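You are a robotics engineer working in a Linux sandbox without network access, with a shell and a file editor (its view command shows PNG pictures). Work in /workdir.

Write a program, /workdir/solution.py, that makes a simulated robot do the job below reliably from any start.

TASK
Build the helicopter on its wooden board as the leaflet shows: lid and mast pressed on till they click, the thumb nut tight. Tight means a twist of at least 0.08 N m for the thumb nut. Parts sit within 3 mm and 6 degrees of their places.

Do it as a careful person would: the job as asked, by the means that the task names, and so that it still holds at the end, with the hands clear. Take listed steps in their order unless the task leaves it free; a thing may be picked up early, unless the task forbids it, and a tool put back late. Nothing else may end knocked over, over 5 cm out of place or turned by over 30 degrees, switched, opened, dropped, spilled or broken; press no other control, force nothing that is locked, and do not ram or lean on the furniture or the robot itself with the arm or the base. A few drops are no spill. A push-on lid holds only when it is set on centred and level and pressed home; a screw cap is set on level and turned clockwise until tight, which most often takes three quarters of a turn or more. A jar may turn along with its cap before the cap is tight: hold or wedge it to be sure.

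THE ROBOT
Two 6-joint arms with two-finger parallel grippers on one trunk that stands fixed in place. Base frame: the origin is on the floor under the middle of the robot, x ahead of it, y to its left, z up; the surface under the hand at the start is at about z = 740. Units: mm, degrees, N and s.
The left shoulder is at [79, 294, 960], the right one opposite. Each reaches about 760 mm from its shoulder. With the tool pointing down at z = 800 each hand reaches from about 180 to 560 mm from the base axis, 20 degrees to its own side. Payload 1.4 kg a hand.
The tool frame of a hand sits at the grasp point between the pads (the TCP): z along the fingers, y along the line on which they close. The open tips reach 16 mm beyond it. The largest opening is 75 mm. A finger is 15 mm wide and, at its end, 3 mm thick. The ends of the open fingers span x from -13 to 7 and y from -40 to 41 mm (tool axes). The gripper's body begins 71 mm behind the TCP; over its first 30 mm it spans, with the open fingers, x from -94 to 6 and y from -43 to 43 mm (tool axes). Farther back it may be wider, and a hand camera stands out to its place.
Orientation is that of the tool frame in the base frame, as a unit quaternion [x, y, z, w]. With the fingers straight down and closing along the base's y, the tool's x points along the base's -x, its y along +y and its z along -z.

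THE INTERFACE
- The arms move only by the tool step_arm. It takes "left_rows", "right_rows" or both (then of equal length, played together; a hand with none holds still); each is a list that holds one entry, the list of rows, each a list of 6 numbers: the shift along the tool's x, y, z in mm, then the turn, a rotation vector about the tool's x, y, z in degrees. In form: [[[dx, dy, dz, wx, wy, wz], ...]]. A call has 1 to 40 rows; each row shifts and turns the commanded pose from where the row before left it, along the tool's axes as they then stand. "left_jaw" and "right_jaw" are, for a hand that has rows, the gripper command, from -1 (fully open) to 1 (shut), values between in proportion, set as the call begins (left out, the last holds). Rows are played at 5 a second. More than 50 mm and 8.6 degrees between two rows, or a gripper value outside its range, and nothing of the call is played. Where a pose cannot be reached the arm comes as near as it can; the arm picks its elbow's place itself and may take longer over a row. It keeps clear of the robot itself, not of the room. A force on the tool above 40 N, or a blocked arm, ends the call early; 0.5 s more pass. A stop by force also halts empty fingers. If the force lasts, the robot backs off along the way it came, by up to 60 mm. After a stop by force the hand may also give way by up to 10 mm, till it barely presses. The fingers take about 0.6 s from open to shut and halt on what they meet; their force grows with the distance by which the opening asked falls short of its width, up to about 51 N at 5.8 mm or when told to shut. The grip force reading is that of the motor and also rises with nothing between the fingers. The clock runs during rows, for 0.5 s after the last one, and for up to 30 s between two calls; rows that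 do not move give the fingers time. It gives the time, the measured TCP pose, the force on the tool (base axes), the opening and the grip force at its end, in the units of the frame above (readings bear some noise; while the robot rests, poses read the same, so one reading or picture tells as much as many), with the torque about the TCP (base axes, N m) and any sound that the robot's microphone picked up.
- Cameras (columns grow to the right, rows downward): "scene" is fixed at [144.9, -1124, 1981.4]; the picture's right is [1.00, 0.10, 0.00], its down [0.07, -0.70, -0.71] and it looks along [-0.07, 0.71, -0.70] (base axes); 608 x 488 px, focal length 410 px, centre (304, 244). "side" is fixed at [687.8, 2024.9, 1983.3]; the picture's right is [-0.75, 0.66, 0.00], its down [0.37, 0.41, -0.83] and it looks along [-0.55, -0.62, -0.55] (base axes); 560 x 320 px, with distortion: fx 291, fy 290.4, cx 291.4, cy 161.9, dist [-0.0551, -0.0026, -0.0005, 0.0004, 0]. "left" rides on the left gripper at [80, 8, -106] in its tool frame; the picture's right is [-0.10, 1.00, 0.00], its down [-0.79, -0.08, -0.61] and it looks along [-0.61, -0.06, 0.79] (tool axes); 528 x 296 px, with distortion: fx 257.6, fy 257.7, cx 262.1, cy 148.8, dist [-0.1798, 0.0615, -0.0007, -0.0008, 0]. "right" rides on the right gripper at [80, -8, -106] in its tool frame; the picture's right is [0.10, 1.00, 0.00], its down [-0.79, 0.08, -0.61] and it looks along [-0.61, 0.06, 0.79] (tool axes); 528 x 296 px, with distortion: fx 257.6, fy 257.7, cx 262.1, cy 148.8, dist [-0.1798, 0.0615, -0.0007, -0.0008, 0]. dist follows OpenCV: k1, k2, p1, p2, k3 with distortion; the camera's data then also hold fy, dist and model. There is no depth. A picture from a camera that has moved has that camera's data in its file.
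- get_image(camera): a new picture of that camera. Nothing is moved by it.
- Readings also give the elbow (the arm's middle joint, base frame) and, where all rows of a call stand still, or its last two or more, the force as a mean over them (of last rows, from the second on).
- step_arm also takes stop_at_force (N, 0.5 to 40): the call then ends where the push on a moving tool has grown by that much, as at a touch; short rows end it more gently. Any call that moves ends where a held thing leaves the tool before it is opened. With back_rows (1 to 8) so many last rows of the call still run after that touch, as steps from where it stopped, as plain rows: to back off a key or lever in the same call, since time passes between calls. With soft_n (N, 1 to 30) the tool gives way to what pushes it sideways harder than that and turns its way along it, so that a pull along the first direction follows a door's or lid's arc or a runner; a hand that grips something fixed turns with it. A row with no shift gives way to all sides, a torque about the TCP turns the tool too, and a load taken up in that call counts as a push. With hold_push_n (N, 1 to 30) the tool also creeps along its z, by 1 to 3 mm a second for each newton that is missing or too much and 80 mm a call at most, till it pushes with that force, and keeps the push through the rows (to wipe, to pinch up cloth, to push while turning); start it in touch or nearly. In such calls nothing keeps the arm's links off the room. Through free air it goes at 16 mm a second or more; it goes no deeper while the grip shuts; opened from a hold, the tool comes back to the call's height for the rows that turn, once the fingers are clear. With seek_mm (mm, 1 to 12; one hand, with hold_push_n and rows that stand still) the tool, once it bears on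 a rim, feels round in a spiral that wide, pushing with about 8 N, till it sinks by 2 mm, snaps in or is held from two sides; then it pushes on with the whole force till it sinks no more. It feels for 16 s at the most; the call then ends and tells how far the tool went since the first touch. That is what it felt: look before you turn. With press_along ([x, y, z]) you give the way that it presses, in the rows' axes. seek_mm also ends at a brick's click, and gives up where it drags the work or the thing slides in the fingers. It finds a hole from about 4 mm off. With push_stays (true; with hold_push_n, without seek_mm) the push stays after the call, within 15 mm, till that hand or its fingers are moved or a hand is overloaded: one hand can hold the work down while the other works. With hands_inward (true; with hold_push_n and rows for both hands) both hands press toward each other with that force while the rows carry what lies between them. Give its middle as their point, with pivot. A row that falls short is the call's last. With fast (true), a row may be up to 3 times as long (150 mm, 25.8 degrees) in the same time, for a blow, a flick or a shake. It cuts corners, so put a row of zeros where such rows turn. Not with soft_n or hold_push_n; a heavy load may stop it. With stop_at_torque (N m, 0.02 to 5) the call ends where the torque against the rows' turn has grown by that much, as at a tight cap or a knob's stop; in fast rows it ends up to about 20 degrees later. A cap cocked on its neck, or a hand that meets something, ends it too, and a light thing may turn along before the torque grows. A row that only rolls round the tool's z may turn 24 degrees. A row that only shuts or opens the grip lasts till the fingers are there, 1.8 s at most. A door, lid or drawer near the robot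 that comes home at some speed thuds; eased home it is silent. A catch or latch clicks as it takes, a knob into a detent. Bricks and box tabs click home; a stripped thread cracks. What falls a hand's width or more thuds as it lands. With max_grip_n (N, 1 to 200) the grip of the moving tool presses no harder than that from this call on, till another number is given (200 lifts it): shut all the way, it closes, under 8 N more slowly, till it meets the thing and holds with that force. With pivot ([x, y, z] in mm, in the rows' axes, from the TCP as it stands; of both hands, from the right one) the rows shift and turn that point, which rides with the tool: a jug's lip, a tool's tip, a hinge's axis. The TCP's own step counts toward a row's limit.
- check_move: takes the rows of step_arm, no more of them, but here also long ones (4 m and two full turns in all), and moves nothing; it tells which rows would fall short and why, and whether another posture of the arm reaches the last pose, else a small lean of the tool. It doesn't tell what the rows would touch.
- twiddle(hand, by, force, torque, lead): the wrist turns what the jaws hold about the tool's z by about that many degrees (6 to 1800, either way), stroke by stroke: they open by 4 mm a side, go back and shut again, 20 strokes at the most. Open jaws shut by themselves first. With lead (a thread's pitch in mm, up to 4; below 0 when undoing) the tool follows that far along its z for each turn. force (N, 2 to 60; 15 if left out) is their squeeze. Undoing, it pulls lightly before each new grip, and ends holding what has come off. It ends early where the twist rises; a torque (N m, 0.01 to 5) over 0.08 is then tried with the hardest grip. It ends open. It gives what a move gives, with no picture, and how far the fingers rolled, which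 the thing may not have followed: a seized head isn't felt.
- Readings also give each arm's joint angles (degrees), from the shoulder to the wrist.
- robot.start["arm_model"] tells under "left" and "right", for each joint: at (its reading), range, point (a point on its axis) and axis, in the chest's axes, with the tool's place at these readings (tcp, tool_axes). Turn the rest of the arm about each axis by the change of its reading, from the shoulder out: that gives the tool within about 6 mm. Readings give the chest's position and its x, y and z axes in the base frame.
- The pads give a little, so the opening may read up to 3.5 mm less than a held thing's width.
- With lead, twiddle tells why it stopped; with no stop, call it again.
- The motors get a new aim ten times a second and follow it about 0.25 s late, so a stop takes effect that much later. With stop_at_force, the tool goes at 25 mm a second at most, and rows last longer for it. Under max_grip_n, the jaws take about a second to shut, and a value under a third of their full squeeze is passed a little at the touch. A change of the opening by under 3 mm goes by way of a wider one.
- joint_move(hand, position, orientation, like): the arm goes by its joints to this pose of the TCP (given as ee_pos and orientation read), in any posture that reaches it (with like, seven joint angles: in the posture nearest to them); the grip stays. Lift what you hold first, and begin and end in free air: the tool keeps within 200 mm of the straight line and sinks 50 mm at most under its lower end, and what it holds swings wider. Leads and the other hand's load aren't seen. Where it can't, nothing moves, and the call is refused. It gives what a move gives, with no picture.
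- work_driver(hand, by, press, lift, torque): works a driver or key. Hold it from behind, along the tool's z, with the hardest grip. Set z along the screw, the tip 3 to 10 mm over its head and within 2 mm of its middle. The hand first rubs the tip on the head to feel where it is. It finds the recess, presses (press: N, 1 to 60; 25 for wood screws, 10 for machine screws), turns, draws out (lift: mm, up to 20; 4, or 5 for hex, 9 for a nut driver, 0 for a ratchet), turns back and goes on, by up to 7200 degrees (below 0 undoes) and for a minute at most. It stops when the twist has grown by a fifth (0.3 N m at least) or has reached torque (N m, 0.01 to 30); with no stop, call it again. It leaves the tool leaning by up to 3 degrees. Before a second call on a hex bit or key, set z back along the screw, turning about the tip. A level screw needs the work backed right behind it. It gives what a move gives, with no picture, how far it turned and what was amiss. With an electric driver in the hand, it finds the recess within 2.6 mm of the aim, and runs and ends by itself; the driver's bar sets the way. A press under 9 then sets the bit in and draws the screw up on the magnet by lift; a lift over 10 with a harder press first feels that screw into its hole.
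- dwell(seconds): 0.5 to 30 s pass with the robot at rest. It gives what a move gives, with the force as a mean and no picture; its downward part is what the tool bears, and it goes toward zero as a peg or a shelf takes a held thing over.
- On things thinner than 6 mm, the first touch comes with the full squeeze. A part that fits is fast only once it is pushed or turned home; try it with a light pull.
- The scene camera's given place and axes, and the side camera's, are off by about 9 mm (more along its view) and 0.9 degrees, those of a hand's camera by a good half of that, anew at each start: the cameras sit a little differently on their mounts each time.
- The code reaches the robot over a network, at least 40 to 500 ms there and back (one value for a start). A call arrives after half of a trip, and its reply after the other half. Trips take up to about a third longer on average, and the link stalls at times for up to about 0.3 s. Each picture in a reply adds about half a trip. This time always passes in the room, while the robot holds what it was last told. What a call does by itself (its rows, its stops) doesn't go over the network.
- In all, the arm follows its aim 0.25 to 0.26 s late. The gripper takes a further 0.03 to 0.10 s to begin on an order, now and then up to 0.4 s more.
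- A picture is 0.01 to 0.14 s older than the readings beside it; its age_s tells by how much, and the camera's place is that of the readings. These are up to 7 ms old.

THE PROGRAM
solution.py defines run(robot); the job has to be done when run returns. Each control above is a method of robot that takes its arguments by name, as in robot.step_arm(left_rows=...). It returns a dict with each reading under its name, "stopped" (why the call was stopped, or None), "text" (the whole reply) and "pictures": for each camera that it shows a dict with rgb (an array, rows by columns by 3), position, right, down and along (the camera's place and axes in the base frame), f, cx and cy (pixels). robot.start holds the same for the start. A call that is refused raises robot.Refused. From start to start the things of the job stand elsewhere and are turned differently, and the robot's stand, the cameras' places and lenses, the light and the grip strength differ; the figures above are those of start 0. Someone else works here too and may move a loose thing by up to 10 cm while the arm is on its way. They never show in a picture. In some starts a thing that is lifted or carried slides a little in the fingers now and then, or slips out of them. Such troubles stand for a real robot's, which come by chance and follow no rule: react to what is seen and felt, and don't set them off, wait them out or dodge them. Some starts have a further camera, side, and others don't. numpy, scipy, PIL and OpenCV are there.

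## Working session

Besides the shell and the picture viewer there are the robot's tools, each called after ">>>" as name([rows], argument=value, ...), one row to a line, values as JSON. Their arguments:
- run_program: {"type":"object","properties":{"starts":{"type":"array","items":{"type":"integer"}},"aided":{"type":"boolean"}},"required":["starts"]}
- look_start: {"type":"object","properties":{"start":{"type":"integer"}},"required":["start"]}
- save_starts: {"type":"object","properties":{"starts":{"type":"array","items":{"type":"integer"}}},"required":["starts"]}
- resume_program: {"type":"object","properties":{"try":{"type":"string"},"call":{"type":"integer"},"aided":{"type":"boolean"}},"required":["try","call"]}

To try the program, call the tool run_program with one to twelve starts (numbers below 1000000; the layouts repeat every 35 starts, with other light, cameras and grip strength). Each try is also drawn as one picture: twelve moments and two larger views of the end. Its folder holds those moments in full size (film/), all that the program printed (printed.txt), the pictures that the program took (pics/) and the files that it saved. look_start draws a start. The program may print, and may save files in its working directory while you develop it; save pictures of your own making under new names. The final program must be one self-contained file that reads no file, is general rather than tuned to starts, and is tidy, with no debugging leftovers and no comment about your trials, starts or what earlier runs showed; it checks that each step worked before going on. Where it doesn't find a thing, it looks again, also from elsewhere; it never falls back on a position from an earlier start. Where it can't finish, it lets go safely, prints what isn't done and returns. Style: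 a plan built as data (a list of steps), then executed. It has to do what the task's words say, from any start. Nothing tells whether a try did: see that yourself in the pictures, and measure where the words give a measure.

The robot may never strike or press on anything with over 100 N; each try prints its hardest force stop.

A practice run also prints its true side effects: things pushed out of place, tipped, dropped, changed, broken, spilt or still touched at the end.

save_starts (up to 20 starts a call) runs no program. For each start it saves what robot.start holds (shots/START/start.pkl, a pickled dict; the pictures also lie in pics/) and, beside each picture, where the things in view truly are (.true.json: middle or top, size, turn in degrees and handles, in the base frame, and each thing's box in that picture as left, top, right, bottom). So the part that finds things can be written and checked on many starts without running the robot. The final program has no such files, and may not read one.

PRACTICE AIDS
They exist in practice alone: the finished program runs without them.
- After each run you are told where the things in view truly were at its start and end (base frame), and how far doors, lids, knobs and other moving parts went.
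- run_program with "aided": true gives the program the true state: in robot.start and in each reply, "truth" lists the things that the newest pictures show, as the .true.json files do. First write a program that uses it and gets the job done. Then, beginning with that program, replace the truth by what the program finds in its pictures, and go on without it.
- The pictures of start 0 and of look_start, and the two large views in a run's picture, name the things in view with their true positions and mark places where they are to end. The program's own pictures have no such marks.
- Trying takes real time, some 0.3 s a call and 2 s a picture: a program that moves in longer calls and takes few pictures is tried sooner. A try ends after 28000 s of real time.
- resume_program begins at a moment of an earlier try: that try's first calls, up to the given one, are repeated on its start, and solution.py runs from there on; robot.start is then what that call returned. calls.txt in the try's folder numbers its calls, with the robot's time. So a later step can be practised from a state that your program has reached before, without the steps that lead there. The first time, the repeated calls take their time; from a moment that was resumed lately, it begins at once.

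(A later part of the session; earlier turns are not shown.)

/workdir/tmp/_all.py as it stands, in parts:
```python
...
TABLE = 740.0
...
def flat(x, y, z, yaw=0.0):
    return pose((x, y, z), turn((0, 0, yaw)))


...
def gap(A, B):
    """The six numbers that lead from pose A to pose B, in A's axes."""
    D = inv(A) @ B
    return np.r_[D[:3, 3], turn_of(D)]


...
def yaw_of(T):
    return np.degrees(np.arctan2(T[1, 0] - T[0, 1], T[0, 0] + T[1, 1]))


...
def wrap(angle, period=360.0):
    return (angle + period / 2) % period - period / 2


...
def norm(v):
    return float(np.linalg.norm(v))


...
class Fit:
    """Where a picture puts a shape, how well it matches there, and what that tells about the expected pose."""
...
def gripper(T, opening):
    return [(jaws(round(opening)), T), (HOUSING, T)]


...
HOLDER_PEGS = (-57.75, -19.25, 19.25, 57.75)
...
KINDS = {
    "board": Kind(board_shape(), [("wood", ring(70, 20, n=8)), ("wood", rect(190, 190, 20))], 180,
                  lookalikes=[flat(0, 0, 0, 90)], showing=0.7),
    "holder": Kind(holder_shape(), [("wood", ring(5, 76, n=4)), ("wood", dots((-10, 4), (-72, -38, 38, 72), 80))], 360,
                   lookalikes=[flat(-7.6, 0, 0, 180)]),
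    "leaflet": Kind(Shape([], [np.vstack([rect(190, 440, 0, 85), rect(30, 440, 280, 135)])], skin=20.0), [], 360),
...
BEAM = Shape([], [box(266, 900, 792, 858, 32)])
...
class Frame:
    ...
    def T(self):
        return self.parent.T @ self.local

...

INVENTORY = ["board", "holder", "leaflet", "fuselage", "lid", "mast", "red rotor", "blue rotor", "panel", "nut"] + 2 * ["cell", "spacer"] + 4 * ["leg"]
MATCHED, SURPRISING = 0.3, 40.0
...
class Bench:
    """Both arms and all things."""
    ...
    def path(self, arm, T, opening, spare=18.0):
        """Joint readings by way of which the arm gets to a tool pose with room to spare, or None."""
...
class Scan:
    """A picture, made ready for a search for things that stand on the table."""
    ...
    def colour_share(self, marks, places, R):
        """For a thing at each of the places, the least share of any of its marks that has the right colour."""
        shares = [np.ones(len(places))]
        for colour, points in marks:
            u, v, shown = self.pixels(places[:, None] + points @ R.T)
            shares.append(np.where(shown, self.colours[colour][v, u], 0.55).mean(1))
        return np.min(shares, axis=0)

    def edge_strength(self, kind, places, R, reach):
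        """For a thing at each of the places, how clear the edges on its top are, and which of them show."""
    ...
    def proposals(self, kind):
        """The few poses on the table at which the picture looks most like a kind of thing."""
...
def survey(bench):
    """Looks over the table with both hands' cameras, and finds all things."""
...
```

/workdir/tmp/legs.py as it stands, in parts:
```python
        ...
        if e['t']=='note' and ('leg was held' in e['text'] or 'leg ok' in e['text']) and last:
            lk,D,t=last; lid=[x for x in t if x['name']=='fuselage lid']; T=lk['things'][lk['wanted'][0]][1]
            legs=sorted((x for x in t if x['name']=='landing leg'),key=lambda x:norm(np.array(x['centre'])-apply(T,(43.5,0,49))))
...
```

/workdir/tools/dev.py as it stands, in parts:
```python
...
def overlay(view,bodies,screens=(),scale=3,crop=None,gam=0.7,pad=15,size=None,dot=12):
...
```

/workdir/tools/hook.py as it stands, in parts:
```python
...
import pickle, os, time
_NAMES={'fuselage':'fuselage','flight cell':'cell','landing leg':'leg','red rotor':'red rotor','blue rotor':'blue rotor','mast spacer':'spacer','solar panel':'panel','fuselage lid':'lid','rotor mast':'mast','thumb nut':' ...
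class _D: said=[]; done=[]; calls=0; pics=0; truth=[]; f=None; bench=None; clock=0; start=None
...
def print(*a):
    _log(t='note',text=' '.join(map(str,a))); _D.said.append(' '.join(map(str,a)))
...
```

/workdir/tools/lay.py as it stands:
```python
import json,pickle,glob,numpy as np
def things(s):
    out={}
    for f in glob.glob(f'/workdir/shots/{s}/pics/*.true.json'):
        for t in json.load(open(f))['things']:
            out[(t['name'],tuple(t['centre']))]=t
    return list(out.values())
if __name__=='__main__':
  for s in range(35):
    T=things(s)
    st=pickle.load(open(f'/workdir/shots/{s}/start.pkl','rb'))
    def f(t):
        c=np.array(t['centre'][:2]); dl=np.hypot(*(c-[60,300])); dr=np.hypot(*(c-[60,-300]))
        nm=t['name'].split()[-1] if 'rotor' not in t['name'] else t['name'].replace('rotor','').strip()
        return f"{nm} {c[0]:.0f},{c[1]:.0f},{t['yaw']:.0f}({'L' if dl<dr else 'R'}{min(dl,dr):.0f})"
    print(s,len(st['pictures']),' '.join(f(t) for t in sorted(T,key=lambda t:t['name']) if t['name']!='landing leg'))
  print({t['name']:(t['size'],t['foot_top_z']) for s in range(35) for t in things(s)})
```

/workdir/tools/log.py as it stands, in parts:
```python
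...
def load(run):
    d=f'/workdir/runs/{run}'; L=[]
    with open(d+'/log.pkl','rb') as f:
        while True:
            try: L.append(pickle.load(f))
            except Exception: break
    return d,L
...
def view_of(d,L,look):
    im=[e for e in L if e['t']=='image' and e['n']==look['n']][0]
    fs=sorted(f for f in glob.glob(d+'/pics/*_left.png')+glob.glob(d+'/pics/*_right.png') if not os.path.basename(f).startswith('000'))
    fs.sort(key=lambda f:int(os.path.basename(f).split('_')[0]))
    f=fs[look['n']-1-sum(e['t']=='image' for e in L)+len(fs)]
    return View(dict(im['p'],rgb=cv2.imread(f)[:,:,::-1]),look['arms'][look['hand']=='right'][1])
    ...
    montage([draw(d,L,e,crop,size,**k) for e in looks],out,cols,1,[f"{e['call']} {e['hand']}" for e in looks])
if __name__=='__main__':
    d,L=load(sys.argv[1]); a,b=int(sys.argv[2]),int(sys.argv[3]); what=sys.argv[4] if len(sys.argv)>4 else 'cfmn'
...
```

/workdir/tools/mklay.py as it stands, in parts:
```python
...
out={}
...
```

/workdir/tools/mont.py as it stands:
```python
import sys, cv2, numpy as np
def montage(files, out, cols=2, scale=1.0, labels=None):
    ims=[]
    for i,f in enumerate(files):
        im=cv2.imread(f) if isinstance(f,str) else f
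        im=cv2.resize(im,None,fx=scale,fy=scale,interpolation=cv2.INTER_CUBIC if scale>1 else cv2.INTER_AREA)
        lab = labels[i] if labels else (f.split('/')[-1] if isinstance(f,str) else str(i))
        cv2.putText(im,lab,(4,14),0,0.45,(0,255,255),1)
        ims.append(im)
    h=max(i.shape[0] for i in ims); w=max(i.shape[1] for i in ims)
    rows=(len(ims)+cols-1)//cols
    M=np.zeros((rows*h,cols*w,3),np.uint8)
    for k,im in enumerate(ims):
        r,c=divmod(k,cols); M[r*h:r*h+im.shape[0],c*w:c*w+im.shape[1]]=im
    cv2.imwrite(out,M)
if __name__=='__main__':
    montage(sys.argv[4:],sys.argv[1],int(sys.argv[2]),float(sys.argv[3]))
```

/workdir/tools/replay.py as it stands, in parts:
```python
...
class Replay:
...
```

View /workdir/runs/018_start47/film.png

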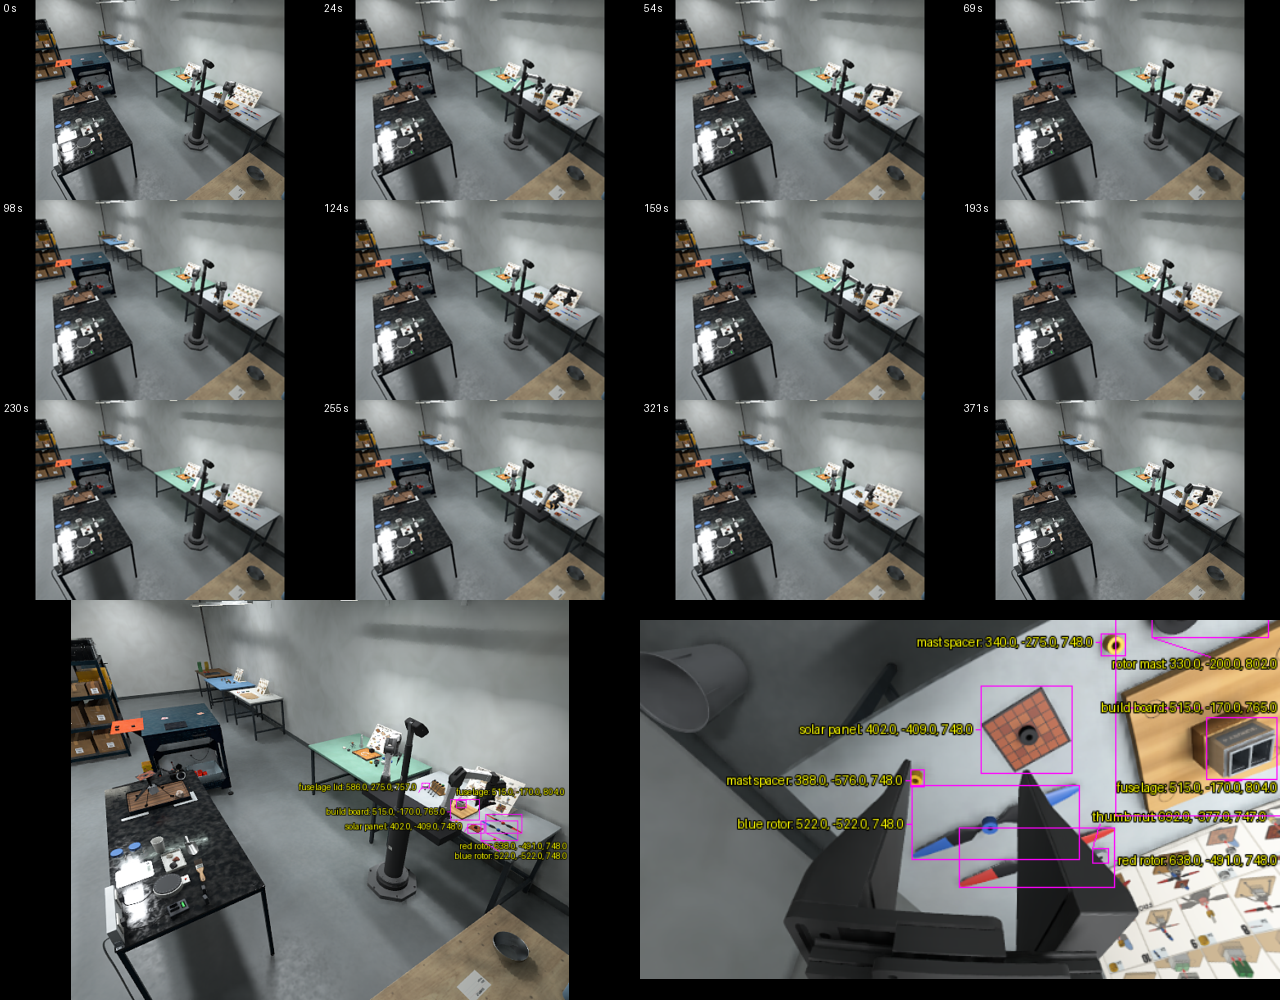

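```bash
cd /workdir && export OMP_NUM_THREADS=1 OPENBLAS_NUM_THREADS=1 && python tools/log.py 018_start47 36 48 c | cut -c1-130; cat tools/replay.py; python - <<'E'
import sys; sys.path.insert(0,'/workdir/tools')
from log import *
d,L=load('018_start47')
looks={e['n']:e for e in L if e['t']=='look'}
ims=[];names=[]
for n in (3,4,5,6,7,8,21,22,23):
    v=view_of(d,L,looks[n]); ims.append(v.rgb.astype(np.uint8)); names.append(f"{n} call {looks[n]['call']}")
import inspect; print(inspect.signature(montage))
montage([i[:,:,::-1].copy() for i in ims],'/workdir/tmp/m.png',3,1,names)
E
```

```text
36 r 10 p 187.3 -462.9 938.1 lag 2.0 0.6 -0.8 0.4d F 0 0 -0 w 0.0  
38 r 8 p 274.0 -443.4 1006.9 lag 1.2 -0.9 -1.9 0.5d F 1 0 -1 w 0.0  
39 l 15 p 487.0 177.2 865.8 lag -2.3 -0.1 -0.3 0.5d F -4 1 -0 w 74.4  
41 l 18 p 404.1 41.0 866.2 lag 0.5 -0.2 0.8 0.4d F -3 2 0 w 74.4  
43 l 19 p 580.6 169.6 843.0 lag -4.6 -2.7 -0.2 1.4d F 4 -2 3 w 74.4  
45 l 17 p 403.9 243.1 863.3 lag -1.5 -0.6 -0.3 0.3d F 2 -0 -1 w 74.4  
47 l 18 p 586.2 376.1 844.6 lag -0.1 0.8 1.6 0.3d F 1 -0 -0 w 74.4  
"""A robot that repeats a run's logged replies."""
import sys; sys.path.insert(0,'/workdir/tools')
import dev
from log import *
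class End(Exception): pass
class Replay:
    def __init__(s,run):
        s.d,s.L=load(run); s.ev=[e for e in s.L if e['t'] in('call','image')]; s.k=0
        s.fs=sorted((f for f in glob.glob(s.d+'/pics/*_left.png')+glob.glob(s.d+'/pics/*_right.png') if not os.path.basename(f).startswith('000')),key=lambda f:int(os.path.basename(f).split('_')[0]))
        f=glob.glob(s.d+'/start.pkl')+glob.glob(s.d+'/state*.pkl')
        s.start=pickle.load(open(f[0],'rb'))['start'] if f else start(int(run.split('start')[1]))
    def next(s,t):
        if s.k>=len(s.ev) or s.ev[s.k]['t']!=t: raise End(s.k)
        s.k+=1; return s.ev[s.k-1]
    def step_arm(s,**k): return s.next('call')['r']
    def get_image(s,camera):
        e=s.next('image'); assert e['hand']==camera
        return {'pictures':{camera:dict(e['p'],rgb=cv2.imread(s.fs[e['n']-1])[:,:,::-1])}}Traceback (most recent call last):
  File "<stdin>", line 7, in <module>
KeyError: 3
```

View /workdir/tmp/m.png

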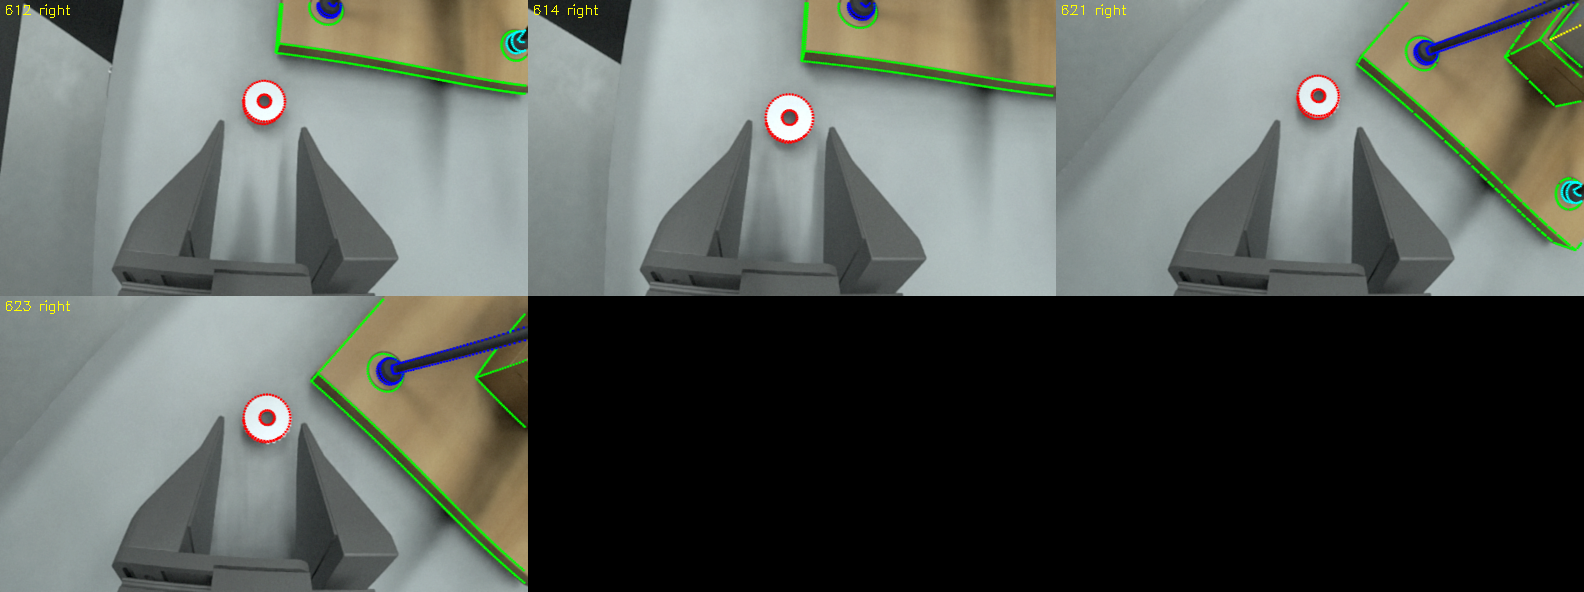

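```bash
cd /workdir && export OMP_NUM_THREADS=1 OPENBLAS_NUM_THREADS=1 && cat tools/dev.py; python - <<'E'
import sys; sys.path.insert(0,'/workdir/tools')
from log import *
d,L=load('018_start47')
looks=[e for e in L if e['t']=='look']
print([(e['n'],e['call']) for e in looks][:24])
sel=[e for e in looks if e['n'] in (4,6,7,8,21,22)]
montage([view_of(d,L,e).rgb.astype(np.uint8)[:,:,::-1].copy() for e in sel],'/workdir/tmp/m.png',3,1,[f"{e['n']} call {e['call']}" for e in sel])
E
```

```text
import sys,glob,pickle,json,os,time
sys.path.insert(0,'/workdir/tools')
_src=''.join(open(f).read() for f in sorted(glob.glob('/workdir/src/*.py')))
_f=f'/workdir/tmp/_all.py'
open(_f,'w').write(_src)
exec(compile(_src,_f,'exec'))
from mont import montage
from lay import things
np.set_printoptions(precision=2,suppress=True,linewidth=200)
def camT(p): return pose(p['position'],Rotation.from_matrix(np.c_[p['right'],p['down'],p['along']]).as_matrix())
def rd(r,h): return pose(r[h+'_ee_pos'],Rotation.from_quat(r[h+'_orientation']).as_matrix())
def start(s): return pickle.load(open(f'/workdir/shots/{s}/start.pkl','rb'))
def overlay(view,bodies,screens=(),scale=3,crop=None,gam=0.7,pad=15,size=None,dot=12):
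    E=[Edges(view,s,T,[(a,b,-.15) for a,b in bodies if b is not T]+list(screens),most=700) for s,T in bodies]
    im=(255*(view.rgb[:,:,::-1]/255)**gam).astype(np.uint8)
    x0=y0=0
    if crop is True:
        uv=np.vstack([e.uv for e in E[:1]])
        if len(uv)==0: uv=np.array([[0,0],[500,290]])
        lo=np.maximum(uv.min(0)-pad,0).astype(int); hi=np.minimum(uv.max(0)+pad,view.size).astype(int); crop=(*lo,*hi)
    if crop: x0,y0,x1,y1=crop; im=im[y0:y1,x0:x1]
    if size: scale=min(size[0]/im.shape[1],size[1]/im.shape[0])
    im=cv2.resize(im,None,fx=scale,fy=scale,interpolation=cv2.INTER_CUBIC)
    cols=[(0,0,255),(0,255,0),(255,0,255),(255,255,0),(0,255,255),(255,0,0)]
    for k,e in enumerate(E):
        for u,v in (e.uv-(x0,y0)+0.5)*scale-0.5: cv2.circle(im,(int(u*16),int(v*16)),dot,cols[k%6],-1,cv2.LINE_AA,4)
    return im
[(4, 7), (6, 10), (7, 12), (8, 14), (9, 16), (10, 18), (11, 20), (13, 24), (15, 27), (16, 29), (17, 31), (18, 33), (19, 35), (20, 37), (21, 40), (22, 42), (23, 44), (24, 46), (25, 48), (26, 50), (27, 52), (28, 54), (29, 56), (30, 58)]
```

View /workdir/tmp/m.png

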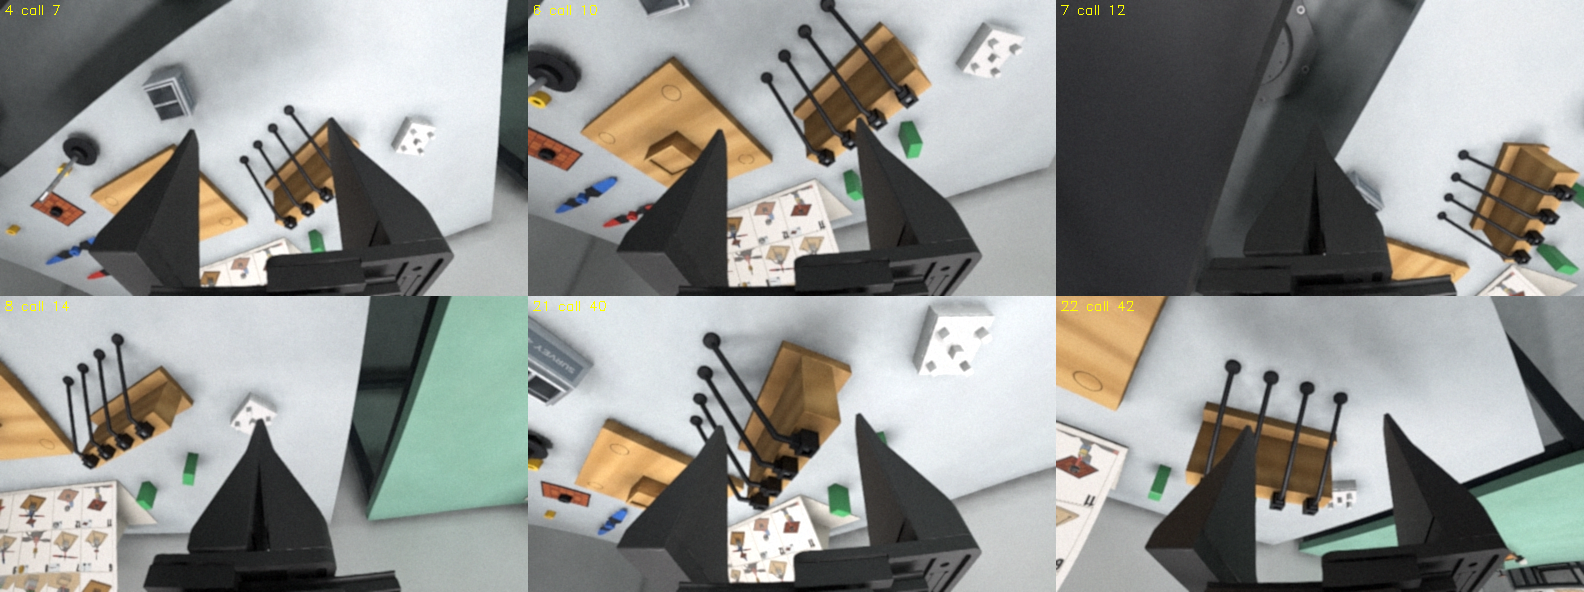

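```bash
cd /workdir && export OMP_NUM_THREADS=1 OPENBLAS_NUM_THREADS=1 && cat > tmp/rep_holder.py <<'E'
import sys; sys.path.insert(0,'/workdir/tools')
from replay import *
def trial(run):
    r=Replay(run); b=Bench(r)
    tr=[t for e in r.L if e['t']=='image' for t in e['truth'] if t['name']=='leg holder'][0]
    TT=flat(*tr['centre'][:2],TABLE,tr['yaw'])@flat(0,-3.7,0,-90)
    ver=dev.Scan.verify; out=[]
    def v2(s,kind,T,slant,riders):
        o=ver(s,kind,T,slant,riders)
        if riders:
            f=o[2]; fits=[Fit(s.view, t.shape, f.T @ t.local, np.eye(6), s.screens + [(kind.shape, f.T, 0.3)]) for t in riders]
            f0=Fit(s.view,kind.shape,f.T,np.eye(6),s.screens+[(t.shape,f.T@t.local,0.3) for t in riders])
            g=gap(TT,f.T)
            out.append((r.k,f"{norm(g[:2]):.0f}mm {g[5]:.0f}d m{f.match:.2f} n{f.seen} | screened m{f0.match:.2f} n{f0.seen} | legs {sum(x.match*x.seen for x in fits)/(1+sum(x.seen for x in fits)):.2f} n{sum(x.seen for x in fits)}"))
        return o
    dev.Scan.verify=v2
    try: survey(b)
    except (End,AssertionError): pass
    dev.Scan.verify=ver
    print(run)
    for k,s in out:
        if ' m0.00 n' not in s.split('|')[0] or int(s.split('mm')[0])<25: print('  ',k,s)
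for run in sys.argv[1:]: trial(run)
E
python tmp/rep_holder.py 018_start47 018_start35 018_start59 2>&1 | cut -c1-120
```

```text
018_start47
   7 140mm -122d m0.26 n327 | screened m0.26 n280 | legs 0.12 n651
   7 163mm 63d m0.21 n246 | screened m0.22 n232 | legs 0.11 n259
   7 152mm -118d m0.20 n258 | screened m0.18 n209 | legs 0.09 n761
   10 25mm 0d m0.41 n326 | screened m0.41 n263 | legs 0.25 n1038
   10 25mm -180d m0.36 n328 | screened m0.36 n318 | legs 0.17 n372
   10 45mm -109d m0.20 n297 | screened m0.21 n276 | legs 0.14 n845
   10 83mm -105d m0.30 n375 | screened m0.34 n298 | legs 0.15 n763
   12 24mm -112d m0.00 n359 | screened m0.26 n316 | legs 0.13 n980
   12 28mm 68d m0.25 n359 | screened m0.25 n328 | legs 0.16 n782
   12 59mm 65d m0.21 n359 | screened m0.20 n329 | legs 0.16 n787
   12 33mm -113d m0.24 n360 | screened m0.25 n315 | legs 0.13 n932
   12 37mm 65d m0.23 n360 | screened m0.22 n333 | legs 0.18 n764
   14 13mm -180d m0.33 n356 | screened m0.33 n327 | legs 0.10 n700
   14 14mm 1d m0.36 n356 | screened m0.33 n310 | legs 0.21 n960
   14 13mm 0d m0.36 n356 | screened m0.36 n312 | legs 0.21 n970
   14 12mm -180d m0.34 n356 | screened m0.34 n327 | legs 0.09 n682
   14 23mm -159d m0.00 n387 | screened m0.21 n327 | legs 0.14 n884
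   14 19mm -154d m0.16 n385 | screened m0.16 n334 | legs 0.13 n843
   18 93mm 6d m0.15 n362 | screened m0.15 n328 | legs 0.12 n595
   18 102mm -173d m0.16 n363 | screened m0.15 n347 | legs 0.10 n792
   18 67mm 3d m0.20 n356 | screened m0.20 n324 | legs 0.15 n498
   18 117mm -173d m0.14 n362 | screened m0.13 n335 | legs 0.12 n817
   18 55mm -178d m0.23 n354 | screened m0.21 n331 | legs 0.07 n651
   18 55mm 7d m0.16 n362 | screened m0.16 n360 | legs 0.14 n329
   24 38mm -85d m0.22 n307 | screened m0.22 n295 | legs 0.16 n182
   24 45mm 95d m0.21 n306 | screened m0.21 n277 | legs 0.09 n441
   24 46mm -88d m0.24 n316 | screened m0.25 n302 | legs 0.15 n238
   24 52mm 93d m0.27 n316 | screened m0.26 n288 | legs 0.10 n483
   24 60mm -78d m0.22 n363 | screened m0.20 n339 | legs 0.20 n295
   24 68mm 102d m0.23 n362 | screened m0.23 n322 | legs 0.11 n579
   24 52mm 94d m0.25 n319 | screened m0.25 n291 | legs 0.10 n487
   24 47mm -86d m0.25 n315 | screened m0.28 n302 | legs 0.17 n247
   27 39mm -84d m0.24 n331 | screened m0.24 n315 | legs 0.16 n428
   27 46mm 96d m0.22 n332 | screened m0.22 n291 | legs 0.13 n857
   27 45mm -84d m0.24 n340 | screened m0.26 n322 | legs 0.17 n463
   27 50mm 96d m0.22 n340 | screened m0.22 n292 | legs 0.14 n839
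   27 57mm 114d m0.15 n385 | screened m0.15 n348 | legs 0.09 n718
   27 66mm -82d m0.21 n384 | screened m0.20 n350 | legs 0.16 n624
   27 73mm 98d m0.21 n383 | screened m0.20 n334 | legs 0.10 n769
   29 53mm 93d m0.23 n360 | screened m0.22 n322 | legs 0.10 n597
   29 61mm -87d m0.23 n367 | screened m0.24 n349 | legs 0.16 n465
   29 65mm 93d m0.22 n366 | screened m0.20 n327 | legs 0.12 n665
   29 53mm 92d m0.25 n359 | screened m0.24 n323 | legs 0.14 n637
   29 68mm 93d m0.22 n367 | screened m0.20 n329 | legs 0.14 n667
   29 63mm -87d m0.23 n368 | screened m0.24 n346 | legs 0.18 n473
   31 81mm 115d m0.15 n332 | screened m0.17 n286 | legs 0.10 n740
   31 73mm -61d m0.15 n347 | screened m0.14 n318 | legs 0.14 n852
   31 99mm 121d m0.16 n303 | screened m0.15 n252 | legs 0.13 n768
   31 89mm -65d m0.15 n304 | screened m0.11 n279 | legs 0.14 n884
   31 46mm -64d m0.19 n359 | screened m0.18 n331 | legs 0.20 n326
   31 49mm 116d m0.18 n361 | screened m0.16 n314 | legs 0.10 n829
   31 98mm 119d m0.17 n313 | screened m0.17 n265 | legs 0.13 n837
   31 97mm -61d m0.18 n313 | screened m0.13 n288 | legs 0.18 n360
   33 59mm -72d m0.25 n317 | screened m0.26 n300 | legs 0.07 n554
   33 50mm 106d m0.24 n316 | screened m0.24 n291 | legs 0.13 n433
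   33 82mm -67d m0.25 n362 | screened m0.22 n335 | legs 0.08 n695
   33 78mm 113d m0.24 n364 | screened m0.23 n338 | legs 0.13 n616
   33 64mm -72d m0.24 n327 | screened m0.23 n307 | legs 0.07 n617
   33 55mm 108d m0.22 n326 | screened m0.21 n301 | legs 0.14 n495
   33 103mm -67d m0.22 n366 | screened m0.19 n334 | legs 0.07 n758
   33 102mm 113d m0.21 n368 | screened m0.19 n333 | legs 0.13 n761
   40 22mm -161d m0.00 n379 | screened m0.15 n346 | legs 0.16 n1071
   40 27mm -161d m0.16 n384 | screened m0.15 n335 | legs 0.19 n1187
   40 14mm 1d m0.00 n356 | screened m0.39 n304 | legs 0.26 n1189
   40 9mm -179d m0.00 n352 | screened m0.40 n326 | legs 0.11 n910
   40 27mm 12d m0.20 n384 | screened m0.17 n334 | legs 0.21 n1015
   40 19mm -168d m0.21 n384 | screened m0.23 n351 | legs 0.18 n1115
   42 56mm -78d m0.25 n366 | screened m0.25 n338 | legs 0.11 n926
   42 49mm 102d m0.23 n365 | screened m0.22 n320 | legs 0.16 n850
   42 67mm -78d m0.22 n367 | screened m0.23 n342 | legs 0.11 n967
   42 64mm 102d m0.19 n362 | screened m0.17 n318 | legs 0.17 n965
   42 58mm 102d m0.23 n364 | screened m0.21 n323 | legs 0.19 n924
   42 64mm -78d m0.23 n365 | screened m0.22 n336 | legs 0.10 n935
   42 77mm 103d m0.17 n382 | screened m0.14 n339 | legs 0.16 n1055
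   42 83mm -78d m0.18 n361 | screened m0.16 n335 | legs 0.11 n1006
   44 76mm 29d m0.27 n253 | screened m0.24 n197 | legs 0.16 n1152
   44 84mm -149d m0.32 n247 | screened m0.36 n191 | legs 0.14 n1086
   44 82mm -149d m0.31 n247 | screened m0.36 n187 | legs 0.15 n1081
   44 75mm 31d m0.33 n252 | screened m0.29 n193 | legs 0.18 n1161
   46 97mm 70d m0.23 n377 | screened m0.25 n341 | legs 0.14 n1198
   46 102mm -106d m0.19 n376 | screened m0.18 n345 | legs 0.14 n738
   46 110mm -109d m0.18 n376 | screened m0.23 n346 | legs 0.15 n691
   46 102mm 70d m0.24 n376 | screened m0.26 n346 | legs 0.13 n1164
   46 49mm -121d m0.22 n379 | screened m0.24 n339 | legs 0.14 n1155
   46 41mm 59d m0.26 n381 | screened m0.23 n327 | legs 0.26 n613
   46 101mm -108d m0.21 n377 | screened m0.19 n343 | legs 0.14 n758
   46 94mm 73d m0.18 n379 | screened m0.21 n343 | legs 0.14 n1173
   48 39mm -173d m0.20 n338 | screened m0.21 n297 | legs 0.17 n419
   48 34mm 7d m0.21 n325 | screened m0.21 n315 | legs 0.25 n807
   48 142mm -172d m0.12 n298 | screened m0.10 n256 | legs 0.12 n820
   48 141mm 8d m0.11 n283 | screened m0.11 n277 | legs 0.18 n1057
   48 129mm -172d m0.13 n288 | screened m0.13 n253 | legs 0.13 n727
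   48 120mm 7d m0.16 n276 | screened m0.16 n268 | legs 0.18 n1030
   50 92mm 143d m0.15 n194 | screened m0.16 n193 | legs 0.11 n624
   50 98mm -34d m0.11 n195 | screened m0.11 n171 | legs 0.06 n513
   50 75mm 147d m0.11 n233 | screened m0.13 n228 | legs 0.11 n480
   50 83mm -35d m0.14 n236 | screened m0.14 n208 | legs 0.10 n486
   50 84mm -38d m0.17 n258 | screened m0.15 n233 | legs 0.11 n421
   50 82mm 142d m0.16 n252 | screened m0.15 n239 | legs 0.11 n539
   50 112mm -27d m0.06 n187 | screened m0.05 n150 | legs 0.09 n671
   50 108mm 150d m0.06 n189 | screened m0.05 n169 | legs 0.11 n514
   56 99mm 33d m0.13 n260 | screened m0.14 n260 | legs 0.13 n50
   56 100mm -146d m0.14 n296 | screened m0.14 n286 | legs 0.11 n396
   56 141mm 43d m0.14 n315 | screened m0.14 n305 | legs 0.20 n394
   56 143mm -137d m0.14 n315 | screened m0.13 n313 | legs 0.12 n333
   56 92mm -143d m0.16 n270 | screened m0.15 n264 | legs 0.10 n371
   56 128mm 33d m0.15 n281 | screened m0.14 n277 | legs 0.12 n85
   56 129mm -146d m0.15 n281 | screened m0.15 n270 | legs 0.11 n434
   74 689mm 106d m0.13 n347 | screened m0.14 n336 | legs 0.12 n220
   74 669mm 178d m0.12 n195 | screened m0.13 n152 | legs 0.12 n499
   76 44mm 102d m0.17 n189 | screened m0.12 n146 | legs 0.12 n408
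   76 37mm -78d m0.17 n187 | screened m0.16 n187 | legs 0.25 n15
   76 58mm -54d m0.19 n194 | screened m0.18 n185 | legs 0.24 n260
018_start35
   7 38mm 91d m0.30 n382 | screened m0.31 n339 | legs 0.17 n388
   7 49mm -85d m0.29 n387 | screened m0.29 n326 | legs 0.14 n891
   7 69mm -88d m0.24 n387 | screened m0.23 n336 | legs 0.16 n927
   7 62mm 91d m0.29 n387 | screened m0.30 n353 | legs 0.21 n483
   7 49mm -85d m0.28 n388 | screened m0.28 n324 | legs 0.14 n900
   7 38mm 91d m0.31 n380 | screened m0.32 n339 | legs 0.18 n388
   7 61mm 96d m0.22 n387 | screened m0.24 n355 | legs 0.22 n523
   7 64mm -83d m0.22 n387 | screened m0.19 n336 | legs 0.14 n910
   10 6mm 0d m0.60 n334 | screened m0.76 n267 | legs 0.61 n1093
   10 18mm -180d m0.57 n322 | screened m0.59 n310 | legs 0.40 n361
   10 15mm -179d m0.55 n324 | screened m0.59 n307 | legs 0.39 n375
   10 6mm 1d m0.62 n333 | screened m0.77 n265 | legs 0.62 n1090
   10 32mm 1d m0.41 n331 | screened m0.44 n257 | legs 0.48 n1047
   10 36mm -180d m0.43 n317 | screened m0.43 n299 | legs 0.27 n403
   10 40mm 180d m0.50 n284 | screened m0.51 n277 | legs 0.40 n253
   10 37mm 0d m0.49 n290 | screened m0.50 n236 | legs 0.57 n945
018_start59
   7 138mm 96d m0.21 n332 | screened m0.22 n316 | legs 0.10 n445
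   7 131mm -85d m0.20 n338 | screened m0.20 n291 | legs 0.10 n947
   7 123mm -85d m0.21 n332 | screened m0.19 n276 | legs 0.10 n953
   7 128mm 97d m0.21 n325 | screened m0.22 n311 | legs 0.10 n445
   7 131mm 99d m0.24 n330 | screened m0.25 n313 | legs 0.11 n447
   7 126mm -83d m0.21 n335 | screened m0.20 n286 | legs 0.09 n981
   7 108mm -82d m0.18 n341 | screened m0.18 n282 | legs 0.09 n949
   7 116mm 99d m0.18 n343 | screened m0.20 n313 | legs 0.09 n554
   10 11mm -1d m0.61 n311 | screened m0.74 n246 | legs 0.57 n745
   10 4mm 179d m0.54 n299 | screened m0.57 n276 | legs 0.29 n635
   10 4mm 179d m0.55 n298 | screened m0.58 n276 | legs 0.28 n625
   10 11mm -1d m0.61 n311 | screened m0.74 n249 | legs 0.57 n745
   10 32mm 179d m0.43 n279 | screened m0.45 n249 | legs 0.21 n653
   10 32mm -0d m0.44 n296 | screened m0.44 n226 | legs 0.44 n637
   10 38mm 178d m0.33 n309 | screened m0.34 n286 | legs 0.23 n603
   10 42mm -2d m0.36 n317 | screened m0.43 n256 | legs 0.44 n820
```

```bash
cd /workdir && export OMP_NUM_THREADS=1 OPENBLAS_NUM_THREADS=1 && python - <<'E'
import sys; sys.path.insert(0,'/workdir/tools')
from log import *
d,L=load('018_start47')
tr=[e['truth'] for e in L if e['t']=='image' and e['n']==6][0]
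for t in tr:
    if 'leg' in t['name']: print(t['name'],t['centre'],t['yaw'],t.get('size'))
t=[t for t in tr if t['name']=='leg holder'][0]
TT=flat(*t['centre'][:2],TABLE,t['yaw'])@flat(0,-3.7,0,-90)
ims=[]
for e in [e for e in L if e['t']=='look' and e['n'] in (6,8)]:
    v=view_of(d,L,e); f=Fit(v,KINDS['holder'].shape,TT,np.diag([10,10,5,2,2,3.])**2); print(f.match,gap(TT,f.T))
    ims.append(overlay(v,[(KINDS['holder'].shape,f.T)]+[(KINDS['leg'].shape,f.T@flat(0,y,0)) for y in HOLDER_PEGS],crop=True,pad=40,size=(750,600),dot=10))
montage(ims,'/workdir/tmp/m.png',2,1,['6','8'])
d,L=load('018_start35')
for t in [e['truth'] for e in L if e['t']=='image' and e['n']==6][0]:
    if 'leg' in t['name']: print(t['name'],t['centre'],t['yaw'],t.get('size'))
E
```

```text
landing leg [488.0, 137.0, 789.0] -157.0 [103.0, 16.0, 98.0]
landing leg [503.0, 102.0, 789.0] -157.0 [103.0, 16.0, 98.0]
landing leg [518.0, 68.0, 789.0] -157.0 [103.0, 16.0, 98.0]
landing leg [533.0, 33.0, 789.0] -157.0 [103.0, 16.0, 98.0]
leg holder [556.0, 104.0, 787.0] -67.0 [160.0, 70.0, 95.0]
0.5725061895993971 [ 1.21  1.42 -2.16 -0.14  0.74  0.33]
0.5923800274638119 [ 3.04  2.64 -1.14  0.14  0.4   0.09]
landing leg [521.0, 250.0, 789.0] -168.0 [103.0, 16.0, 98.0]
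landing leg [529.0, 213.0, 789.0] -168.0 [103.0, 16.0, 98.0]
landing leg [537.0, 176.0, 789.0] -168.0 [103.0, 16.0, 98.0]
landing leg [545.0, 139.0, 789.0] -168.0 [103.0, 16.0, 98.0]
```

View /workdir/tmp/m.png

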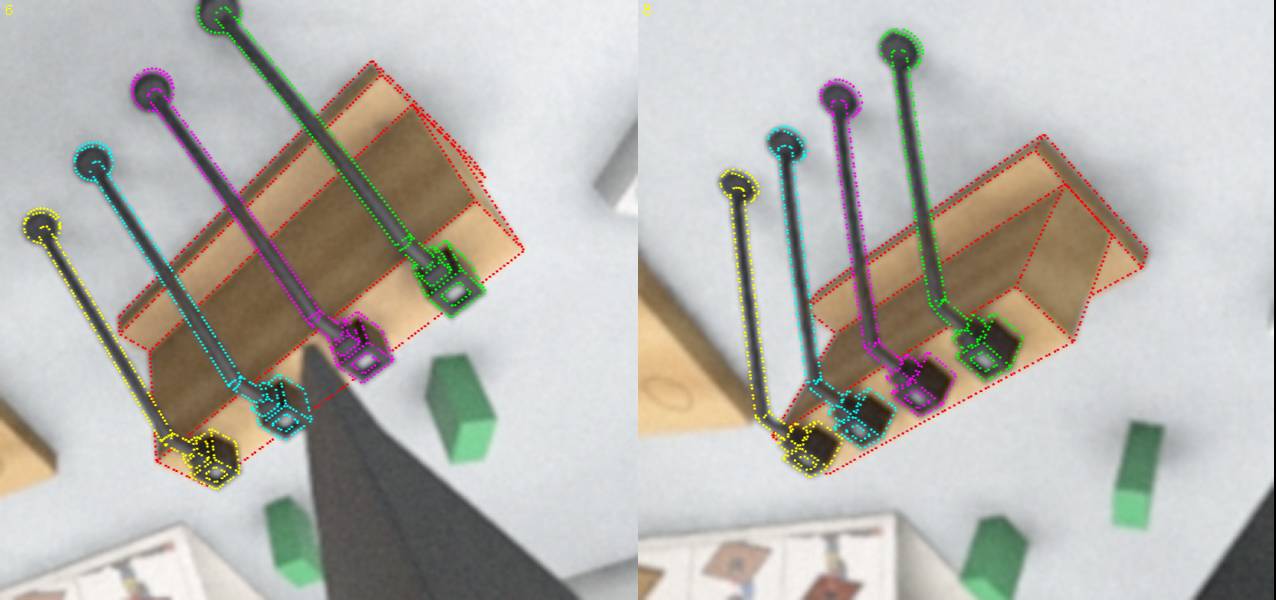

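```bash
cd /workdir && export OMP_NUM_THREADS=1 OPENBLAS_NUM_THREADS=1 && cat > tmp/marks.py <<'E'
import sys; sys.path.insert(0,'/workdir/tools')
from log import *
NAMES={'fuselage':'fuselage','flight cell':'cell','red rotor':'red rotor','blue rotor':'blue rotor','mast spacer':'spacer','solar panel':'panel','fuselage lid':'lid','rotor mast':'mast','thumb nut':'nut','leg holder':'holder','build board':'board'}
def true(t):
    n=NAMES.get(t['name']); T=flat(*t['centre'][:2],TABLE,t['yaw'])
    return n,T@{'board':flat(0,0,0,90),'holder':flat(0,-3.7,0,-90)}.get(n,np.eye(4))
def cases(runs,upto=20):
    for run in runs:
        d,L=load(run); tr={e['n']:e['truth'] for e in L if e['t']=='image'}
        for e in L:
            if e['t']=='look' and e['n']<=upto:
                k=int(e['hand']=='right'); a=e['arms']; v=view_of(d,L,e)
                yield run,e['n'],Scan(v,[(*g,1.5) for g in gripper(a[k][0],a[k][2])[:1]]+[(BEAM,np.eye(4),12)]),[true(t) for t in tr[e['n']] if t['name'] in NAMES]
if __name__=='__main__':
  kind=KINDS['holder']
  for run,n,s,tr in cases(sys.argv[1:]):
    for name,T in tr:
        if name=='holder':
            f=Fit(s.view,kind.shape,T,np.diag([10,10,5,2,2,3.])**2,s.screens)
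            st,sh=s.edge_strength(kind,f.T[None,:3,3],f.T[:3,:3],2)
            if sh.mean()>0.6 and f.match>0.42:
                best=min([(norm(gap(T,P)[:2])+abs(wrap(gap(T,P)[5],180))) for P in s.proposals(kind)],default=999)
                print(run[9:],n,f'm{f.match:.2f}',[round(float(s.colour_share([m],f.T[None,:3,3],f.T[:3,:3])[0]),2) for m in kind.marks],f'edge {np.where(sh,st,.1).mean():.2f} off {norm(gap(T,f.T)[:3]):.0f} best {best:.0f}',end=' | ')
E
python tmp/marks.py 018_start47 018_start35 018_start59 018_start38 018_start44 018_start64 018_start39 018_start37
```

```text
47 4 m0.61 [1.0, 0.65] edge 0.41 off 9 best 89 | 47 6 m0.58 [0.55, 0.88] edge 0.44 off 3 best 218 | 47 7 m0.58 [0.75, 0.75] edge 0.48 off 6 best 87 | 47 8 m0.59 [0.0, 0.38] edge 0.62 off 4 best 22 | 47 16 m0.58 [0.55, 0.65] edge 0.37 off 8 best 311 | 35 8 m0.57 [1.0, 0.64] edge 0.49 off 5 best 160 | 35 10 m0.56 [0.25, 0.5] edge 0.57 off 7 best 27 | 59 4 m0.64 [0.55, 0.89] edge 0.40 off 11 best 191 | 59 6 m0.60 [1.0, 1.0] edge 0.51 off 23 best 16 | 59 7 m0.63 [1.0, 0.94] edge 0.42 off 9 best 12 | 59 8 m0.57 [0.75, 0.62] edge 0.59 off 8 best 12 | 38 8 m0.64 [0.55, 0.82] edge 0.48 off 14 best 104 | 38 10 m0.63 [0.5, 0.5] edge 0.60 off 12 best 4 | 44 4 m0.62 [1.0, 0.75] edge 0.58 off 15 best 17 | 44 6 m0.65 [1.0, 0.88] edge 0.50 off 4 best 7 | 44 7 m0.65 [0.75, 0.62] edge 0.57 off 6 best 86 | 44 8 m0.65 [0.0, 0.38] edge 0.71 off 6 best 21 | 44 9 m0.60 [0.25, 0.33] edge 0.33 off 5 best 65 | 44 15 m0.57 [0.66, 0.62] edge 0.57 off 6 best 18 | 64 10 m0.66 [1.0, 1.0] edge 0.54 off 5 best 104 | 39 4 m0.61 [1.0, 0.82] edge 0.51 off 9 best 10 | 39 8 m0.64 [0.66, 0.88] edge 0.57 off 3 best 3 | 39 10 m0.65 [0.75, 0.75] edge 0.55 off 3 best 2 | 37 4 m0.67 [1.0, 0.89] edge 0.52 off 5 best 6 | 37 7 m0.63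 [1.0, 1.0] edge 0.45 off 3 best 6 | 37 8 m0.61 [0.5, 0.62] edge 0.61 off 3 best 14 | 37 9 m0.53 [0.0, 0.53] edge 0.39 off 4 best 104 | 
```

```bash
cd /workdir && export OMP_NUM_THREADS=1 OPENBLAS_NUM_THREADS=1 && cat tools/fake.py; cat tools/dry.sh; cat tmp/drysum.py; python - <<'E'
import sys; sys.path.insert(0,'/workdir/tools')
from log import *
for r in sorted(glob.glob('/workdir/runs/018*')):
    d,L=load(os.path.basename(r)); e=[e for e in L if e['t']=='survey'][0]; T=e['things'][2][1]; B=e['things'][0][1]
    print(r[-2:],int(r[-2:])%35,'leaflet',T[:2,3],round(yaw_of(T)),'board',B[:2,3].round(),'far',max(t[1][0,3] for t in e['things'][3:]).round())
E
```

```text
"""Kinematic dry run of the planner on the saved layouts."""
import sys; sys.path.insert(0,'/workdir/tools')
import dev
from dev import *
LAY=pickle.load(open('/workdir/tmp/lay.pkl','rb'))
class Fake:
    def __init__(s,st):
        s.start=st; s.T={h:reading(st,h) for h in('left','right')}; s.w={h:75. for h in s.T}; s.calls=0; s.rows=0; s.pics=0; s.hold={}
    def step_arm(s,**k):
        s.calls+=1; r={'stopped':None,'heard':'snap'}
        for h in s.T:
            for row in k.get(h+'_rows',[[]])[0]:
                assert norm(row[:3])<=50 and norm(row[3:])<=8.6,row
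                s.T[h]=s.T[h]@step_of(np.array(row)); s.rows+=1
            if h+'_jaw' in k: s.w[h]=max((1-k[h+'_jaw'])*37.5,s.hold.get(h,0) if k[h+'_jaw']>0.99 else 0)
            r.update({h+'_ee_pos':s.T[h][:3,3],h+'_orientation':Rotation.from_matrix(s.T[h][:3,:3]).as_quat(),h+'_gripper_width':s.w[h],h+'_ft_force':[0,0,0]})
        return r
def look(self,arm,*w): arm.robot.pics+=1; return [True]*len(w)
dev.Bench.look=look
_take=dev.take
def take(bench,hold,thing):
    hold.arm.robot.hold[hold.arm.hand]=hold.width; _take(bench,hold,thing)
dev.take=take
_nm=dev.next_move
def nm(bench,thing,step,goal,coming=()):
    t=time.time(); hold,place,after=_nm(bench,thing,step,goal,coming)
    if coming and place is None: return hold,place,after
    held=bench.holding(thing) is hold.arm
    tilt=180-tilt_of(thing.T@hold.grasp) if not bench.holding(thing) else 180-tilt_of(goal@hold.grasp)
    if not held or place is not None:
        print(f"{hold.arm.hand[0].upper()}{hold.cost:.1f}t{tilt:.0f}"+(f"d{hold.drop}" if hold.drop else '')+(f"@{apply(hold.grasp,PAD)[2]:.0f}" if thing.name=='leg' or 'rotor' in thing.name else '')+('>relay' if place is not None else '')+(f"[{time.time()-t:.0f}s]" if time.time()-t>5 else ''),end=' ',flush=True)
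    return hold,place,after
dev.next_move=nm
_path=dev.Bench.path
def why(b,arm,T,opening):
    q=arm.tool.readings_for(T); load=[(arm.load.shape,T@arm.load.local)] if arm.load else []
    mine=dict(zip(['jaws','hous','upper','fore','wrist','load'],gripper(T,opening)+arm.links(q)+load))
    obs=dict(zip([t.name+str(i) for i,t in enumerate(b.resting())],b.fixtures())); obs.update(zip(['ojaws','ohous','oupper','ofore','owrist','oload'],b.other(arm).bodies())); obs['trunk']=(TRUNK,np.eye(4))
    return [f'{i}-{j} {c:.0f}' for i,x in mine.items() for j,y in obs.items() if (j!='trunk' or i not in('upper','fore')) and (c:=clearance([x],[y]))<10],f'margin {arm.chain.margin(q):.0f}'
def path(b,arm,T,opening,spare=18.):
    p=_path(b,arm,T,opening,spare)
    if p is None and spare<18: print('\n   nopath',arm.hand,arm.tool.T[:3,3].round(),why(b,arm,arm.tool.T,opening),'->',T[:3,3].round(),why(b,arm,T,opening))
    return p
dev.Bench.path=path
def setup(s):
    r=Fake(start(s)); b=Bench(r)
    for n,T in LAY[s]:
        if n=='leg': continue
        t=next(t for t in b.things if t.name==n and not t.known); t.lies_at(T,1,1); t.match=1
    y=b.board.T[1,3]+30; P=np.vstack([apply(t.T,t.shape.corners) for t in b.resting()])
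    b.leaflet.lies_at(flat(P[np.abs(P[:,1]-y)<230,0].max()+25,y,TABLE),0,0)
    b.note_spread()
    for a in b.arms: b.park(a)
    return r,b
if __name__=='__main__':
  for s in map(int,sys.argv[1:]):
    t0=time.time(); r,b=setup(s); print(f'\n#{s} board',b.board.T[:2,3],end=' ')
    for action,step in PLAN[:-1]:
        print('|',step.part[:4] if action is build else '',end=' ')
        try:
            for k in range(5):
                if action(b,step): break
            else: raise Trouble('loop')
        except Trouble as e:
            print('FAIL',e,end=' ')
            if action is not build: continue
            spare=[t for t in b.things if t.name==step.part and not t.built]; t=next((t for t in spare if b.holding(t)),spare[0])
            for a in b.arms:
                a.load=None; q=a.tool.readings_for(a.home); a.command=r.T[a.hand]=a.chain.forward(q); a.tool.read(q)
            t.put(next(x for x in b.things if x.name==step.base),step.at,np.zeros(6)+.1); t.built=t.known=True
    print(f'calls {r.calls} rows {r.rows} pics {r.pics} cpu {time.time()-t0:.0f}')
cd /workdir; export OMP_NUM_THREADS=1 OPENBLAS_NUM_THREADS=1
exec nice python tools/fake.py "$@" > tmp/dry_a.txt 2>&1; echo > tmp/dry_b.txt
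import re
t=open('/workdir/tmp/dry_a.txt').read()+open('/workdir/tmp/dry_b.txt').read()
for blk in sorted(t.split('\n#')[1:],key=lambda b:int(b.split()[0])):
    parts=blk.split('|'); out=[]
    for k,p in enumerate(parts[1:]):
        costs=[float(x) for x in re.findall(r'[LR](-?\d+\.\d)t',p)]
        if 'FAIL' in p or 'nopath' in p or (k<4 and p.strip()) or ('relay' in p and 'leg' not in p) or (costs and max(costs)>(22 if 'leg' in p else 6)) or p.count('relay')>2: out.append(f'{k-4}:'+' '.join(p.split())[:230])
    print(parts[0].strip().replace('board ',''),'legrelays',sum(p.count('relay') for p in parts if 'leg' in p),*out,re.findall(r'cpu \d+',blk))
35 0 leaflet [ 714. -128.] 8 board [477. -21.] far 647.0
37 2 leaflet [570. -24.] 6 board [ 357. -122.] far 539.0
38 3 leaflet [722. -96.] 4 board [465. -16.] far 596.0
39 4 leaflet [754.  88.] 0 board [514. -21.] far 702.0
44 9 leaflet [ 594. -216.] 10 board [ 360. -168.] far 491.0
47 12 leaflet [ 746. -240.] 4 board [ 512. -169.] far 752.0
59 24 leaflet [682. -80.] -2 board [ 456. -126.] far 708.0
64 29 leaflet [714. 112.] -2 board [509.  26.] far 641.0
```

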